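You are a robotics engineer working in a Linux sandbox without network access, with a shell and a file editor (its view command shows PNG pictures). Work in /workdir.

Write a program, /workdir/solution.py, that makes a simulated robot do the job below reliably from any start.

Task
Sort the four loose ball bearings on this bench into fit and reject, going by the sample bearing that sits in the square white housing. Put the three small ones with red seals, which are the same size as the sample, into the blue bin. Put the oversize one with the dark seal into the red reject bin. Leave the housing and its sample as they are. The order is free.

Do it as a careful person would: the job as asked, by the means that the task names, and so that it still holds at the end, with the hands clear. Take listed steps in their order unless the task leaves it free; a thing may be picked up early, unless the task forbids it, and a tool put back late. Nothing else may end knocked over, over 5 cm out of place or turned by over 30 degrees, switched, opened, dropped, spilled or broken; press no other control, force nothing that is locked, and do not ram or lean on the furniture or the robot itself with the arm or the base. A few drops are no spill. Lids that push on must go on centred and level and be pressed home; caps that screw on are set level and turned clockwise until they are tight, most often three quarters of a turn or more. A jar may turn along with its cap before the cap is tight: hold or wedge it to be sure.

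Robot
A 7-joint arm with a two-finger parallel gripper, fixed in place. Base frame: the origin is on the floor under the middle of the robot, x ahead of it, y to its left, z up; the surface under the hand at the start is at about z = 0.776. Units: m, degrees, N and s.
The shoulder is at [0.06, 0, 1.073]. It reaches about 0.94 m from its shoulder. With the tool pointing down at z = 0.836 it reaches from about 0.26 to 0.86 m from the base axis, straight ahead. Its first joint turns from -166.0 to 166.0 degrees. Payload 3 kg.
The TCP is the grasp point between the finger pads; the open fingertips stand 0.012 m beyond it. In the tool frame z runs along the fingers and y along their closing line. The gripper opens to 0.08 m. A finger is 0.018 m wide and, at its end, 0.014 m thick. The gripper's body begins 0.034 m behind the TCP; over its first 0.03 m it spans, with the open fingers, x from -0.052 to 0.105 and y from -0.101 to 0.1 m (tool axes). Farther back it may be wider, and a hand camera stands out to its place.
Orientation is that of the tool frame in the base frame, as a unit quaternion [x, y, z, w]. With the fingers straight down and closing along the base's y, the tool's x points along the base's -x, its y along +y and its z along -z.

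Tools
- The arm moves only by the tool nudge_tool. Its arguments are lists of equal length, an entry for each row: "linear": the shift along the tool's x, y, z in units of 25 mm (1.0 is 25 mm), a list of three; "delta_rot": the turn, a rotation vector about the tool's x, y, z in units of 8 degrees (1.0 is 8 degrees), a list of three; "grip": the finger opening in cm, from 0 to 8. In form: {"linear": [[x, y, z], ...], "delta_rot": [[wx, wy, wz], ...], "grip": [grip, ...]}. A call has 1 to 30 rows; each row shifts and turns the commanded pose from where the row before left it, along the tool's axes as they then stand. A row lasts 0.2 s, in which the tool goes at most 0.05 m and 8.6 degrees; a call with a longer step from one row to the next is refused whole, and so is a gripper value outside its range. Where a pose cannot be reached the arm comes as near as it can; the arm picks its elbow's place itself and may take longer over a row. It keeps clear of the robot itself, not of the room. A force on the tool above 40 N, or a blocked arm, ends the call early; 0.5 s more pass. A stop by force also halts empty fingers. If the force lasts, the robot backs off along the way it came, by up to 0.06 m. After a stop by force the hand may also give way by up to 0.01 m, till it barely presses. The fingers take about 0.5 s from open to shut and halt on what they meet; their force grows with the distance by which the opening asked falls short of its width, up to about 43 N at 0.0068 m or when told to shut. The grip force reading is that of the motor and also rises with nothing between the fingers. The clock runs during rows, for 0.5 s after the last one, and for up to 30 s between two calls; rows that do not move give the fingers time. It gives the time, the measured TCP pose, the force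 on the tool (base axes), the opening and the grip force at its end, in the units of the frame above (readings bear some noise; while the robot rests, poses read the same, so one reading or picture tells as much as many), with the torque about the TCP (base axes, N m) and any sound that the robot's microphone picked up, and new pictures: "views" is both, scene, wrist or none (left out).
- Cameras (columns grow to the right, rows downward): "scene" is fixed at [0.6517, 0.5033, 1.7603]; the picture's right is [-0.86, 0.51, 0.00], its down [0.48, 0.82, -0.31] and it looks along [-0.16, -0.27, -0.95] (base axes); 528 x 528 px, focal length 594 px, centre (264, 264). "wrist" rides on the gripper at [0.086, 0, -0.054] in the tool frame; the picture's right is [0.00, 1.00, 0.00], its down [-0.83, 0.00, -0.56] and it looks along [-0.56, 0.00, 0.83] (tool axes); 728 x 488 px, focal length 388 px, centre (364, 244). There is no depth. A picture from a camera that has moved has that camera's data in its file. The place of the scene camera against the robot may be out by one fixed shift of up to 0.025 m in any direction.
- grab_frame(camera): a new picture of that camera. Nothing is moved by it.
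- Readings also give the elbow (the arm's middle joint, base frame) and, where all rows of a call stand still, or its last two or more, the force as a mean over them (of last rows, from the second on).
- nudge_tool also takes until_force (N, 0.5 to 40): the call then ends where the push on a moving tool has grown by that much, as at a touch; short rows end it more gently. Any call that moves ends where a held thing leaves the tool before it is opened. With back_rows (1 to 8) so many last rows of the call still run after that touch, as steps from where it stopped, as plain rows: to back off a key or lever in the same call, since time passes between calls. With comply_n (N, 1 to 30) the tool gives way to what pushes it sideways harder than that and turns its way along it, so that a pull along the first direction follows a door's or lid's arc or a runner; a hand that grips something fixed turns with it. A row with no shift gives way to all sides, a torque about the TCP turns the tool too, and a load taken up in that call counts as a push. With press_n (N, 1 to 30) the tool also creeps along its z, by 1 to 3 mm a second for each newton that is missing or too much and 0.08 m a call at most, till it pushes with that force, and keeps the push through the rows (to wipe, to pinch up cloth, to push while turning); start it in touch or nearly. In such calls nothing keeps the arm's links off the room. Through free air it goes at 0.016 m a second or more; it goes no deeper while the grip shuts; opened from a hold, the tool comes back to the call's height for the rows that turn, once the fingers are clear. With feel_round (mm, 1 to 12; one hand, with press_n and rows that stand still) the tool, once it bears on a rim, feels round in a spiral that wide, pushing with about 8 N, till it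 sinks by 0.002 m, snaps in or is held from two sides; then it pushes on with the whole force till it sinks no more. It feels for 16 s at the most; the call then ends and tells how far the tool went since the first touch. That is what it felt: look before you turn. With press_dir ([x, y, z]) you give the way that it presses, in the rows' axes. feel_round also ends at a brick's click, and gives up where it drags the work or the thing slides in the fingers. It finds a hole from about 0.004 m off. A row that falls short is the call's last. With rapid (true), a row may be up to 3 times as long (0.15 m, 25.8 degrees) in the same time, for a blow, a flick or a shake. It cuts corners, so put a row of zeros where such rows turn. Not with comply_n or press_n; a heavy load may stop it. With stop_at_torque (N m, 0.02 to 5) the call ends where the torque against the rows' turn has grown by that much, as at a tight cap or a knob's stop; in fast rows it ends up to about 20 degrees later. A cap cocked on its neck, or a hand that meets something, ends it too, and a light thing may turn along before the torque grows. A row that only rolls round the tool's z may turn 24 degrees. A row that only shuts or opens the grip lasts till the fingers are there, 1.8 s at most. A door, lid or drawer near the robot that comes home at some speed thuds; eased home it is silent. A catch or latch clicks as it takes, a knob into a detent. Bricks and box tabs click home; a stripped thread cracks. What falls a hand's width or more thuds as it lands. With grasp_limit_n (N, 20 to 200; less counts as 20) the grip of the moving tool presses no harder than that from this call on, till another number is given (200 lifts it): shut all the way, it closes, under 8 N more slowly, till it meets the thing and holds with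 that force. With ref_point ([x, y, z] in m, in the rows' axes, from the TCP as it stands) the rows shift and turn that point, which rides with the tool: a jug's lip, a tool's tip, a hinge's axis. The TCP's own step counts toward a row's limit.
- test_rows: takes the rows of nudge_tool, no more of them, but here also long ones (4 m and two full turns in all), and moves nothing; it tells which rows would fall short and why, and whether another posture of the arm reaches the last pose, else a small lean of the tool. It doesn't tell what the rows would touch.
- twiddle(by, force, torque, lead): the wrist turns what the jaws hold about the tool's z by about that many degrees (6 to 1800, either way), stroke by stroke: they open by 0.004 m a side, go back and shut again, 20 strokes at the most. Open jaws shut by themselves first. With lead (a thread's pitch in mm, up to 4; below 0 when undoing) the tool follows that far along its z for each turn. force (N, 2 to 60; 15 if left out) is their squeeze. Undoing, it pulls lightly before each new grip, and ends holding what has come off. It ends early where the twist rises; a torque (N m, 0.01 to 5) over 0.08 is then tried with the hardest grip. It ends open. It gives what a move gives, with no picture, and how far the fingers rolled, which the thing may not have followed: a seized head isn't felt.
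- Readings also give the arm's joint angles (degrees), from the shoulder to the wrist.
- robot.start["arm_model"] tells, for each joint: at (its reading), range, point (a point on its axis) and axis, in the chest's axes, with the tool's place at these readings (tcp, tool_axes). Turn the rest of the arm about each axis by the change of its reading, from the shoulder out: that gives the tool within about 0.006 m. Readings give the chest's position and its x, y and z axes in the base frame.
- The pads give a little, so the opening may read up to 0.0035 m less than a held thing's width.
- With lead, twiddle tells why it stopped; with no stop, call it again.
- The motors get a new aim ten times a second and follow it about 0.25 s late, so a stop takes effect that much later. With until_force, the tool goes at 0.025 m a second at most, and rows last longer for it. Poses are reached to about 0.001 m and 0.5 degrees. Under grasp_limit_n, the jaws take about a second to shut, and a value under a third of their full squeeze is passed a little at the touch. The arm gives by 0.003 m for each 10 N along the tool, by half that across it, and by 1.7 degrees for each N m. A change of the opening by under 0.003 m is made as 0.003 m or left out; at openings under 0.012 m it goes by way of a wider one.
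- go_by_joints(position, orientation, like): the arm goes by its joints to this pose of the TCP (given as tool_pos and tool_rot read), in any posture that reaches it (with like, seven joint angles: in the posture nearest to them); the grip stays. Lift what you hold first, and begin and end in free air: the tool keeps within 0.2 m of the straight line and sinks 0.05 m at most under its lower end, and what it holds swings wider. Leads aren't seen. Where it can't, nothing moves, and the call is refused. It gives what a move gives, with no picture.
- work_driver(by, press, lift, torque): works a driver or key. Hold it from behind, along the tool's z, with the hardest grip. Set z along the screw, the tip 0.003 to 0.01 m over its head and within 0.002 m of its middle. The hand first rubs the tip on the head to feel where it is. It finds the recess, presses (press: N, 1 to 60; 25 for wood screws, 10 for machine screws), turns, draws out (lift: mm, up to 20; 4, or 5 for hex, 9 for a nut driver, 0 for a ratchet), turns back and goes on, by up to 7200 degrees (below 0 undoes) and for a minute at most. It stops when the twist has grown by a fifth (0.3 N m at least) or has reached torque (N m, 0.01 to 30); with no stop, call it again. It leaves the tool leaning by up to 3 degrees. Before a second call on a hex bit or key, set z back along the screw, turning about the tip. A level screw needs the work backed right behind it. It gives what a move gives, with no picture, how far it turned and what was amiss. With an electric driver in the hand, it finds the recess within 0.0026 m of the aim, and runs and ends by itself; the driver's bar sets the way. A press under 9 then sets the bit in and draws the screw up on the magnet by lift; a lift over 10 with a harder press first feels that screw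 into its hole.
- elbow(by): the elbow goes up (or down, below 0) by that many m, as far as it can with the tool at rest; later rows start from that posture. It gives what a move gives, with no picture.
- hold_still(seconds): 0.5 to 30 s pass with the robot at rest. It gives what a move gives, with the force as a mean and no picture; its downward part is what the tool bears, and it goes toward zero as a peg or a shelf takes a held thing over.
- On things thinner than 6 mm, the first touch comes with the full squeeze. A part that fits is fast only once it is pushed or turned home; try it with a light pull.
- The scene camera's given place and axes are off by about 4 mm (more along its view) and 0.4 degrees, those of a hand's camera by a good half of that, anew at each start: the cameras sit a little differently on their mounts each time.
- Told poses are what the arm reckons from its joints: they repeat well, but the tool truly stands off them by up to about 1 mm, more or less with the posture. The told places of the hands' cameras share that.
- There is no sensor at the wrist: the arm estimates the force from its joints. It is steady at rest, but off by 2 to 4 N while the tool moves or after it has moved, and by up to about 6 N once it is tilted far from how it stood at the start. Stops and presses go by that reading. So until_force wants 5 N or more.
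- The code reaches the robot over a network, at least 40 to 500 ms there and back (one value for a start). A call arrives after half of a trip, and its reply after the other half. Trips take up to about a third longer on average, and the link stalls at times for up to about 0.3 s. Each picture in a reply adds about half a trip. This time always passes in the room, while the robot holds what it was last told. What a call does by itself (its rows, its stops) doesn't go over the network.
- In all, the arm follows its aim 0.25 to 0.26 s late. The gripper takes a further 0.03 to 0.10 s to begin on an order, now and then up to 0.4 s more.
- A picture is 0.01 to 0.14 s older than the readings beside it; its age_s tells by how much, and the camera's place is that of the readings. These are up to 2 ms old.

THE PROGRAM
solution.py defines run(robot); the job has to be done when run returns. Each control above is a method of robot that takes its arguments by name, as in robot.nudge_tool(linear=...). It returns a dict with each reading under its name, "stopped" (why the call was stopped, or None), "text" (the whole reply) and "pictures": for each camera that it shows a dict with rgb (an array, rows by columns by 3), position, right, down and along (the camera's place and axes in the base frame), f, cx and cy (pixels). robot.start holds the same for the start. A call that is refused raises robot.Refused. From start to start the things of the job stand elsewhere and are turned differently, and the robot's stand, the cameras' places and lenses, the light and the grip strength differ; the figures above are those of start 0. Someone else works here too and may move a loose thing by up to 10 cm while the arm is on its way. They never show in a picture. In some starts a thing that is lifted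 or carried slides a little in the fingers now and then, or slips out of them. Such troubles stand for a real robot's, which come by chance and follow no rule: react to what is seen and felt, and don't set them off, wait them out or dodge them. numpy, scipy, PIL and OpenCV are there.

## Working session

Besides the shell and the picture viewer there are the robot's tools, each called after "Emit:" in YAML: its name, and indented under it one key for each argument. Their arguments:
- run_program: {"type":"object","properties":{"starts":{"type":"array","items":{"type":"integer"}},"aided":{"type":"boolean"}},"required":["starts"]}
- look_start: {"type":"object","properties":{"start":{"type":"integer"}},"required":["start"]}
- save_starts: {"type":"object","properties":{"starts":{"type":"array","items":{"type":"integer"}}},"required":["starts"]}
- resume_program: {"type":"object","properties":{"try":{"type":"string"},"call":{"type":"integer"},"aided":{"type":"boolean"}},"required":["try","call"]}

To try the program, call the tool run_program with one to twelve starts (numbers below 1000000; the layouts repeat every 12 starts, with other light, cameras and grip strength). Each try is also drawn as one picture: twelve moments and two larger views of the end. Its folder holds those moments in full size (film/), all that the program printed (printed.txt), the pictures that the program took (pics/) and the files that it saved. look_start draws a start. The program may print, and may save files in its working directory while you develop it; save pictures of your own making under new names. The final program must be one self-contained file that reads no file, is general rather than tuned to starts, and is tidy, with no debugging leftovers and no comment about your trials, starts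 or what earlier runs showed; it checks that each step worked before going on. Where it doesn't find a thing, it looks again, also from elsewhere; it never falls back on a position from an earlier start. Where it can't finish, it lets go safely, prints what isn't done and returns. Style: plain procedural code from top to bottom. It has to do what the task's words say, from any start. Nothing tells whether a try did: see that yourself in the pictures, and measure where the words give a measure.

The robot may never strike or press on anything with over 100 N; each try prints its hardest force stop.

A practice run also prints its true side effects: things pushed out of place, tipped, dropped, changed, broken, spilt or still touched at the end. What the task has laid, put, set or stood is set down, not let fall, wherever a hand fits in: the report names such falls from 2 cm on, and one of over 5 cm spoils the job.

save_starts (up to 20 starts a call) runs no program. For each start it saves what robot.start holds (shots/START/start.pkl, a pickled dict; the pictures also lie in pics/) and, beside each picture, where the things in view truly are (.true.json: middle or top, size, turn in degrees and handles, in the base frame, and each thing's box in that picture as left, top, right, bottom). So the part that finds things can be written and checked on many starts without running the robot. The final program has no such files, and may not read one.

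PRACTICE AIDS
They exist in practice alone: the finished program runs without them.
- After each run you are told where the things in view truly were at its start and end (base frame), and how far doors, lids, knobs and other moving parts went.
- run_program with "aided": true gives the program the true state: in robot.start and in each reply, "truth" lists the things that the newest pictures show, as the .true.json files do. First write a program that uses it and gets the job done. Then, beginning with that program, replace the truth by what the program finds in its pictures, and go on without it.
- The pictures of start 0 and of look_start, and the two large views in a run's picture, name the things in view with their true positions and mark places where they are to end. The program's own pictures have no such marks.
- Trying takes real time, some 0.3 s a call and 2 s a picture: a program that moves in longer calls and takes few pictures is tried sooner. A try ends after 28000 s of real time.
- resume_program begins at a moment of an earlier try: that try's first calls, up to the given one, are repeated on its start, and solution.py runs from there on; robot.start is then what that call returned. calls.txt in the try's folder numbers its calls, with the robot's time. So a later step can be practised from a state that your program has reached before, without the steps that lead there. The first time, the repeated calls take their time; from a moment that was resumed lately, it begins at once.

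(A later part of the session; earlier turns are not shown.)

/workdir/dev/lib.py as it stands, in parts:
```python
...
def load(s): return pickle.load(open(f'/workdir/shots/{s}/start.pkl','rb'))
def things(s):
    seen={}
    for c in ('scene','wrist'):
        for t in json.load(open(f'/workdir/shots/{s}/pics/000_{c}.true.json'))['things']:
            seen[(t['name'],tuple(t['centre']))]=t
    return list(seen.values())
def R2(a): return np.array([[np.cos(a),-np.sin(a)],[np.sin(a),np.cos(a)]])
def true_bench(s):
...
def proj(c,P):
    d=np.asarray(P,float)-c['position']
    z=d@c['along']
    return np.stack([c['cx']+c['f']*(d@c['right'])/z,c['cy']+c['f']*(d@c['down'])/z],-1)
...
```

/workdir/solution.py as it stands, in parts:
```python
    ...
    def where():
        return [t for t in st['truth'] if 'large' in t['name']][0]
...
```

View /tmp/o.png

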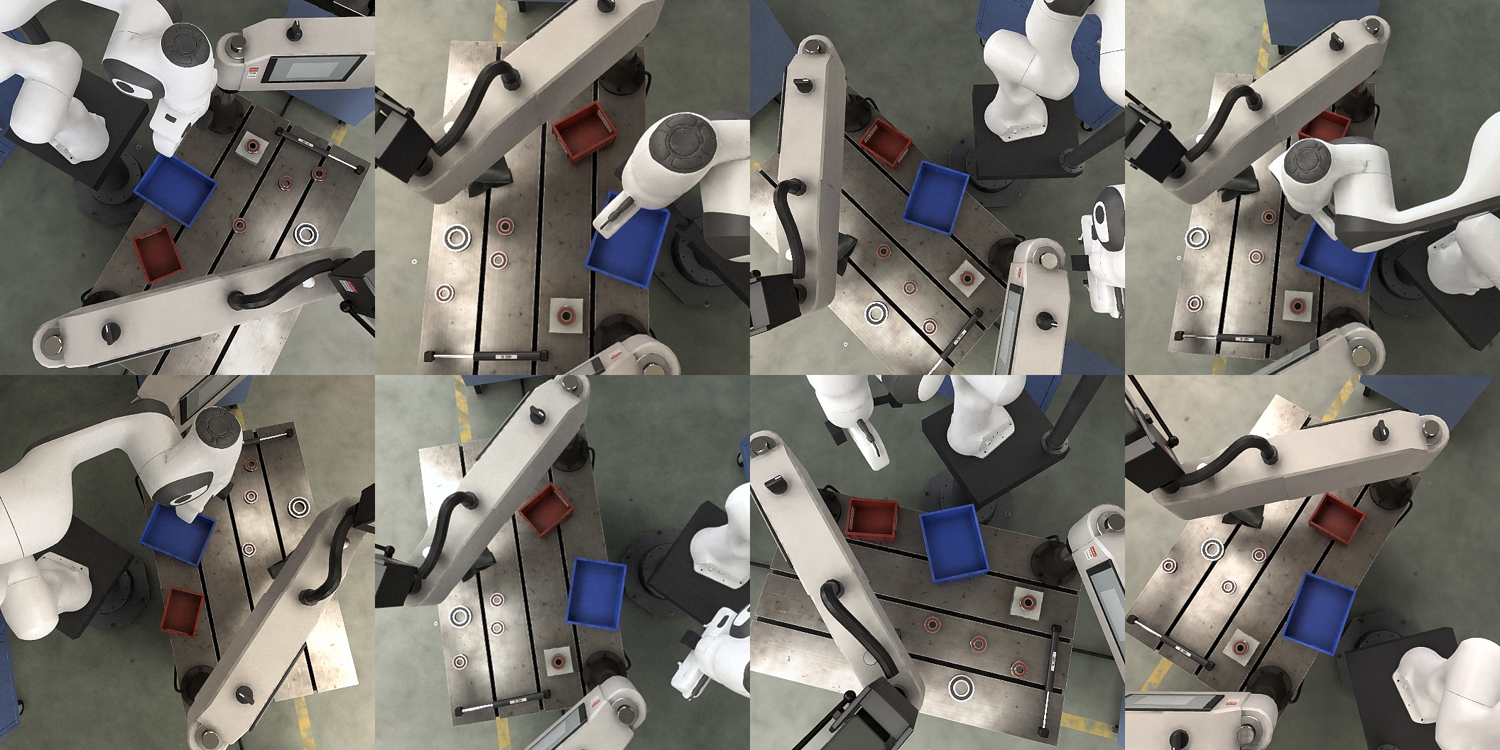

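```bash
cd /workdir/dev; cat > p0_head.py <<'E'
"""Sort four ball bearings: the three small ones into the blue bin, the oversize one into the red bin.

Lengths are metres and angles degrees, in the base frame unless said otherwise.
A pose is (x, y, z, yaw, pitch, roll): fingers straight down and closing along y at zero angles,
pitch about the closing line, roll about the tool's x.
"""
import itertools

import cv2
import numpy as np
from scipy.optimize import minimize
from scipy.spatial.transform import Rotation

# ---------------------------------------------------------------- shapes of the things

TABLE = 0.776
BIN_FLOOR = TABLE + 0.003

# Radii of a bearing's face: bore, inner and outer edge of the seal, outside.
BEARINGS = {
    "small": {"radii": (0.010, 0.0133, 0.0196, 0.0235), "height": 0.014, "bin": "blue", "count": 3,
              "offset": 0.0, "open": 0.066, "width": 0.0455, "release": 0.054},
    "large": {"radii": (0.0175, 0.0222, 0.0313, 0.036), "height": 0.017, "bin": "red", "count": 1,
              "offset": 0.0258, "open": 0.036, "width": 0.0186, "release": 0.026},
}
# Half sizes of the wall; the lip stands 3 mm outside it and its inner face lies 3 mm inside.
BINS = {
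    "blue": {"half": (0.096, 0.076), "rim": TABLE + 0.068, "channel": 2},
    "red": {"half": (0.066, 0.051), "rim": TABLE + 0.060, "channel": 0},
}
HOUSING_HALF, HOUSING_TOP, SAMPLE_TOP = 0.04, TABLE + 0.024, TABLE + 0.036

# The bench in its own frame: origin in the middle of the top, y along the T-slots, x away from the robot.
BENCH_HALF = (0.28, 0.45)
SLOTS = (-0.14, 0.0, 0.14)
FOOT_RADIUS = 0.075
TAPPING_ARMS = (((-0.205, -0.36), 44.0), ((-0.205, 0.36), 31.0))   # column and heading of the beam

E
cat > p1_vision.py <<'E'
# ---------------------------------------------------------------- pictures

def turned(xy, angle):
    xy, a = np.asarray(xy, float), np.radians(angle)
    return np.stack([xy[..., 0] * np.cos(a) - xy[..., 1] * np.sin(a),
                     xy[..., 0] * np.sin(a) + xy[..., 1] * np.cos(a)], -1)


def from_frame(frame, xy):
    return turned(xy, frame[2]) + frame[:2]


def to_frame(frame, xy):
    return turned(np.asarray(xy, float) - frame[:2], -frame[2])


def box_distance(xy, half):
    d = np.abs(xy) - half
    return np.linalg.norm(np.maximum(d, 0), axis=-1) + np.minimum(d.max(-1), 0)


def circle(count):
    return turned([1.0, 0.0], np.arange(count) * 360 / count)


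def grid(*axes):
    return np.stack(np.meshgrid(*axes, indexing="ij"), -1)


def camera_shift(pic):
    """Shift of the wrist camera on its mount (right, down, along), from where the open pads show."""
    grey = np.log(cv2.GaussianBlur(pic["rgb"].mean(2).astype(np.float32), (0, 0), 1.2) + 10)
    edges = (((200, 113), (232, 169)), ((226, 170), (202, 214)))   # pad outline, from the picture's centre
    steps, found = np.arange(-36, 37), []
    for side in (-1, 1):
        score = 0
        for a, b in np.array(edges, float):
            outward = np.array([b[1] - a[1], a[0] - b[0]]) * 2.5 / np.linalg.norm(b - a)
            for p in np.linspace(a, b, 24)[2:-2]:
                light, dark = (cv2.getRectSubPix(grey, (73, 73), (pic["cx"] + side * u - 0.5, pic["cy"] + v - 0.5))
                               for u, v in (p + outward, p - outward))
                score = score + np.tanh(2 * (light - dark))
        row, col = np.unravel_index(score.argmax(), score.shape)
        if score[row, col] < 12:
            return np.zeros(3)
        found.append((steps[col], steps[row]))
    (left_u, left_v), (right_u, right_v) = found
    depth = 0.084
    along = (right_u - left_u) / 2 / 222 * depth
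    return np.array([-(left_u + right_u) / 2 * depth / pic["f"],
                     (165 * along - (left_v + right_v) / 2 * depth) / pic["f"], along])


def prepared(pic, shift=(0, 0, 0)):
    """The picture with its camera's place corrected and its colours as logarithms."""
    axes = np.array([pic["right"], pic["down"], pic["along"]], float)
    return {"eye": np.asarray(pic["position"], float) + np.asarray(shift) @ axes, "axes": axes,
            "f": pic["f"], "centre": np.array([pic["cx"], pic["cy"]]) - 0.5,
            "log": np.log(pic["rgb"].astype(np.float32) + 8)}


def pixels(pic, xy, z):
    xy = np.asarray(xy, float)
    d = (np.concatenate([xy, np.broadcast_to(z, xy.shape[:-1])[..., None]], -1) - pic["eye"]) @ pic["axes"].T
    return np.where(d[..., 2:] > 0.02, pic["centre"] + pic["f"] * d[..., :2] / np.maximum(d[..., 2:], 0.02), -9)


def on_plane(pic, uv, z):
    ray = (uv - pic["centre"]) / pic["f"] @ pic["axes"][:2] + pic["axes"][2]
    return pic["eye"][:2] + ray[..., :2] * ((z - pic["eye"][2]) / np.minimum(ray[..., 2], -1e-3))[..., None]


def sample(pic, xy, z):
    """Log colours at a table (rows, columns, 2) of places at height z; NaN outside the picture."""
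    uv = pixels(pic, xy, z).astype(np.float32)
    return cv2.remap(pic["log"], uv, None, cv2.INTER_LINEAR, borderValue=(np.nan,) * 3)


def find_bench(pics):
    """The bench's frame (x, y, yaw) from its three T-slots and the tapping arms' feet, or None."""
    places = grid(np.arange(-1.1, 1.1, 0.003), np.arange(-1.1, 1.1, 0.003))
    points = []
    for pic in pics:
        grey = np.nan_to_num(sample(pic, places, TABLE)[..., 1], nan=0.0)
        dark = cv2.morphologyEx(grey, cv2.MORPH_BLACKHAT, np.ones((9, 9), np.uint8))
        points.append(places[(dark > 0.6) & (grey > 0)])
    points = np.concatenate(points)
    best = (0, 0, 0)
    for yaw in np.arange(-180, 180, 0.5):
        counts = np.histogram(turned(points, -yaw)[:, 0], 300, (0.1, 1.3))[0]
        counts = np.convolve(counts, np.ones(3), "same")
        lines = np.sqrt(np.maximum(counts - np.convolve(counts, np.ones(21) / 21, "same"), 0))
        comb = lines[:-70] + lines[35:-35] + lines[70:]
        best = max(best, (comb.max(), yaw, 0.242 + 0.004 * comb.argmax()))
    strength, yaw, across = best
    if strength < 25:
        return None
    for band in (0.016, 0.012, 0.01):
        local = turned(points, -yaw) - (across, 0)
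        off = local[:, 0] - np.clip(np.round(local[:, 0] / SLOTS[2]), -1, 1) * SLOTS[2]
        near = np.abs(off) < band
        slope, shift = np.polyfit(local[near, 1], off[near], 1)
        yaw, across = yaw - np.degrees(slope), across + shift
    along = np.arange(-0.8, 0.8, 0.002)
    middles = np.stack([np.full_like(along, across), along], -1)[:, None]
    ring = np.concatenate([circle(36)] * 2)
    feet = np.repeat([column for column, _ in TAPPING_ARMS], 36, axis=0)
    score = -3 * np.array([np.mean(np.abs(local[near, 1] - y) > BENCH_HALF[1] + 0.02) for y in along])
    for pic in pics:
        inner, outer = (sample(pic, turned(middles + feet + ring * r, yaw), TABLE + 0.008)[..., 1]
                        for r in (FOOT_RADIUS - 0.008, FOOT_RADIUS + 0.008))
        score += np.nan_to_num(np.clip(outer - inner, -0.5, 0.5) * (inner < 4.3)).mean(1)
    score = np.convolve(score, np.ones(5) / 5, "same")
    if DEBUG: DEBUG.append((strength, score.max(), score[np.abs(along - along[score.argmax()]) > 0.04].max()))
    if score.max() < 0.04:
        return None
    return np.array([*turned([across, along[score.argmax()]], yaw), yaw])


def seal_contrast(kind, inner, seal, outer):
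    """How well log colours on the inner ring, the seal and the outer ring suit a bearing."""
    def redness(c):
        return c[..., 0] - c[..., 1]
    darker = np.minimum(inner[..., 1], outer[..., 1]) - seal[..., 1]
    redder = redness(seal) - np.maximum(redness(inner), redness(outer))
    if kind == "small":
        return np.nan_to_num(np.minimum(np.maximum(darker, 0) + redder, 6 * redder), nan=-1)
    return np.nan_to_num(darker - 2 * np.maximum(redder - 0.05, 0), nan=-1)


def face_radii(kind):
    r = np.array(BEARINGS[kind]["radii"])
    return (r[:-1] + r[1:]) / 2


def fit_ring(pic, kind, xy, z, free_height=False):
    """Centre the seal's two edges on the picture; gives the face's middle and the contrast all round it."""
    ring, (_, r_in, r_out, _) = circle(48), BEARINGS[kind]["radii"]
    step = max(0.0008, 0.8 * np.linalg.norm(pic["eye"] - (*xy, z)) / pic["f"])
    radii = np.array([r_in - step, r_in + step, r_out + step, r_out - step])

    def middle(v):
        height = z + (v[2] if free_height else 0)
        return pic["eye"][:2] + (xy + v[:2] - pic["eye"][:2]) * (pic["eye"][2] - height) / (pic["eye"][2] - z), height

    def cost(v):
        centre, height = middle(v)
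        c = sample(pic, centre + radii[:, None, None] * ring, height)
        c = c[..., 1] - (0.6 * c[..., 0] if kind == "small" else 0)
        return -np.nan_to_num(np.tanh(1.5 * (c[0::2] - c[1::2]))).mean()

    simplex = np.vstack([np.zeros(3), np.diag([0.001, 0.001, 0.003])])
    n = 3 if free_height else 2
    v = minimize(cost, np.zeros(n), method="Nelder-Mead",
                 options={"initial_simplex": simplex[:n + 1, :n], "xatol": 1e-4, "fatol": 1e-3}).x
    centre, height = middle(v)
    contrast = seal_contrast(kind, *sample(pic, centre + face_radii(kind)[:, None, None] * ring, height))
    return np.array([*centre, height]), np.percentile(contrast, 35)


def find_rings(pic, kind, z, frame, half):
    """Bearing faces at about height z in a rectangle of a frame, the clearest first."""
    cell = 0.0015
    places = from_frame(frame, grid(*(np.arange(-h - 0.04, h + 0.04, cell) for h in half)))
    top = sample(pic, places, z)
    sectors = []
    for direction in circle(20):
        shifted = (cv2.warpAffine(top, np.float32([[1, 0, -d[1]], [0, 1, -d[0]]]), top.shape[1::-1],
                                  borderValue=(np.nan,) * 3) for d in np.outer(face_radii(kind), direction) / cell)
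        sectors.append(seal_contrast(kind, *shifted))
    score = np.partition(np.array(sectors), 7, axis=0)[7]
    peaks = np.argwhere((score > 0.03) & (score == cv2.dilate(score, np.ones((21, 21), np.uint8))))
    found = []
    for row, col in sorted(peaks, key=lambda p: -score[p[0], p[1]])[:10]:
        middle, contrast = fit_ring(pic, kind, places[row, col], z)
        if contrast > RING_CONTRAST and all(np.linalg.norm(middle[:2] - f) > 0.02 for f, _ in found):
            found.append((middle[:2], contrast))
    return sorted(found, key=lambda f: -f[1])


def housing_outline(pic, xy):
    """Strength and yaw of a square outline round a bearing face that was measured at bench level."""
    centre = on_plane(pic, pixels(pic, xy, TABLE + BEARINGS["small"]["height"]), SAMPLE_TOP)
    yaws, t = np.arange(0, 90, 2.0), np.linspace(-0.033, 0.033, 12)
    sides = []
    for side in range(4):
        strengths = []
        for half in HOUSING_HALF + np.array([-0.002, 0, 0.002]):
            inner, outer = (sample(pic, centre + turned(np.stack([np.full(12, half + d), t], -1),
                                                        yaws[:, None] + 90 * side), HOUSING_TOP) for d in (-0.002, 0.002))
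            step = np.nan_to_num(outer - inner)
            strengths.append(np.abs(np.median(step[..., 1], 1)) + 3 * np.abs(np.median(step[..., 0] - step[..., 1], 1)))
        sides.append(np.max(strengths, 0))
    strength = np.sort(np.minimum(sides, 0.5), 0)[:3].mean(0)
    return strength.max(), np.array([*centre, yaws[strength.argmax()]])


def bin_outline(pic, name, bench):
    """Pixels on the outline of the largest patch of the bin's colour on the bench."""
    spec = BINS[name]
    colour = cv2.GaussianBlur(pic["log"][..., spec["channel"]] - pic["log"][..., 1], (0, 0), 0.8)
    rows, cols = colour.shape
    uv = grid(np.arange(rows), np.arange(cols))[..., ::-1]
    on_bench = box_distance(to_frame(bench, on_plane(pic, uv, TABLE + 0.03)), BENCH_HALF) < 0.12
    mask = cv2.morphologyEx(((colour > 0.36) & on_bench).astype(np.uint8), cv2.MORPH_OPEN, np.ones((3, 3), np.uint8))
    patches = [c[:, 0] for c in cv2.findContours(mask, cv2.RETR_EXTERNAL, cv2.CHAIN_APPROX_NONE)[0]]
    areas = [cv2.contourArea(on_plane(pic, c, spec["rim"]).astype(np.float32)) for c in patches]
    if not patches or max(areas) < 0.003:
        return None
    outline = patches[int(np.argmax(areas))]
    return outline[::max(1, len(outline) // 160)].astype(float)


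def find_bin(pic, name, bench, last=None):
    """The bin's frame, by laying the outline of a box on that of its colour; None if it is not seen."""
    spec, outline = BINS[name], bin_outline(pic, name, bench)
    if outline is None:
        return None
    levels = np.linspace(TABLE, spec["rim"], 6)
    rays = np.array([on_plane(pic, outline, z) for z in levels]).astype(np.float32)
    lip = np.where(levels == spec["rim"], 0.003, 0.0005)[:, None]
    cut = ((outline < 2) | (outline > np.array(pic["log"].shape[1::-1]) - 3)).any(1)

    def gaps(frames):
        frames = np.asarray(frames)[..., None, None, :]
        return (box_distance(turned(rays - frames[..., :2], -frames[..., 2]), spec["half"]) - lip).min(-2)

    def cost(frames, scale):
        g = gaps(frames) / scale
        misfit = np.where(g > 0, np.minimum(g * g, 4 + g), np.minimum(g * g, 1) * ~cut).mean(-1)
        if last is None:
            return misfit
        change = np.asarray(frames) - last
        return misfit + 0.1 * np.linalg.norm(change[..., :2], axis=-1) + 0.0002 * np.abs((change[..., 2] + 90) % 180 - 90)

    middle = (rays[3].min(0) + rays[3].max(0)) / 2
    steps = np.arange(-0.06, 0.061, 0.012)
    frames = (grid(steps, steps, np.arange(0, 180, 7.5)) + (*middle, 0)).reshape(-1, 3)
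    starts = list(frames[np.argsort(cost(frames, 0.012))[:3]]) + ([] if last is None else [last])
    fits = []
    for frame in starts:
        for scale in (0.008, 0.003):
            fit = minimize(cost, frame, (scale,), "Nelder-Mead", options={
                "initial_simplex": frame + np.vstack([np.zeros(3), np.diag([scale, scale, 400 * scale])]),
                "xatol": 1e-3, "fatol": 1e-4})
            frame = fit.x
        fits.append((fit.fun, tuple(frame)))
    frame = np.array(min(fits)[1])
    g = gaps(frame)
    if DEBUG: DEBUG.append((np.mean(np.abs(g[~cut]) < 0.003), np.mean(g > 0.005)))
    return frame if np.mean(np.abs(g[~cut]) < 0.003) > 0.3 and np.mean(g > 0.005) < 0.12 else None

E
cat > build.sh <<'E'
cd /workdir/dev; (cat p0_head.py; printf 'DEBUG=[0]\nRING_CONTRAST=0.03\n'; cat p1_vision.py; cat p2_plan.py p3_job.py 2>/dev/null) > sol.py
E
sh build.sh; cat > t1.py <<'E'
from lib import *
import sol,time
E=[];B=[];S={}
for s in range(60):
    d=load(s);o,a=true_bench(s);tb=np.array([*(o+R2(a)@[0.07,-0.3]),np.degrees(a)])
    sh=sol.camera_shift(d['pictures']['wrist'])
    P={'scene':sol.prepared(d['pictures']['scene']),'wrist':sol.prepared(d['pictures']['wrist'],sh),'raw':sol.prepared(d['pictures']['wrist'])}
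    t0=time.time();b=sol.find_bench([P['scene'],P['wrist']]);t1=time.time()
    e=None if b is None else np.r_[sol.to_frame(tb,b[:2])*1000,b[2]-tb[2]]
    if e is None or np.abs(e[:2]).max()>15 or abs(e[2])>1.5 or sol.DEBUG[-1][1]<1.5*sol.DEBUG[-1][2] or not sh.any(): print(s,'bench',e if e is None else np.round(e,1),np.round(sol.DEBUG[-1],2),np.round(sh*1000,1))
    B.append(sol.DEBUG[-1])
    for cam in ('wrist','raw'):
        T=[t for t in things(s) if 'small' in t['name']]
        for xy,c in sol.find_rings(P[cam],'small',0.79,tb,sol.BENCH_HALF):
            for t in T:
                if np.linalg.norm(xy-t['centre'][:2])<0.015: S.setdefault(cam,[]).append(xy-t['centre'][:2])
print(np.round(np.percentile(B,[0,10,50],axis=0),2),t1-t0)
for k,v in S.items(): print(k,len(v),np.round(np.mean(v,0)*1000,2),np.round(np.std(v,0)*1000,2),np.round(np.abs(v).max(0)*1000,2))
E
time python3 t1.py
```

```text
14 bench None [ 7.661e+01  3.000e-02 -1.100e-01] [-0.1  1.6  3.2]
15 bench [ 4.1 15.3  0.1] [87.33  0.12  0.  ] [-1.1  0.8 -2.6]
18 bench [-4.   9.2  1.6] [6.921e+01 1.800e-01 1.000e-02] [-0.9  0.1  0.8]
19 bench [17.2 -3.1 -1.2] [6.836e+01 2.800e-01 4.000e-02] [-3.  -0.8  2.3]
21 bench None [67.55 -0.15 -0.25] [-0.3 -2.8  0.6]
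22 bench [-5.1 14.3  2.1] [6.246e+01 2.100e-01 4.000e-02] [-1.3  2.9 -0.4]
31 bench [23.5 -0.5  0.4] [6.479e+01 1.400e-01 2.000e-02] [ 0.9 -0.  -1.1]
48 bench [ 5.7 26.7 -0.1] [9.771e+01 2.300e-01 6.000e-02] [-1.4 -0.7  5.5]
49 bench [ 5.6 22.8  0.1] [82.42  0.35  0.11] [ 0.5 -0.8  1.3]
58 bench [25.3  8.8  0.1] [6.419e+01 2.800e-01 6.000e-02] [ 0.3  0.1 -2.1]
[[ 5.733e+01 -1.500e-01 -2.500e-01]
 [ 6.614e+01  1.300e-01 -3.000e-02]
 [ 8.219e+01  2.300e-01  6.000e-02]] 0.3791365623474121
wrist 111 [0.47 0.37] [2.16 2.09] [7.15 9.38]
raw 111 [0.51 0.49] [3.3  3.34] [ 8.66 13.18]
real	1m25.075s
user	1m9.542s
sys	0m6.808s
```

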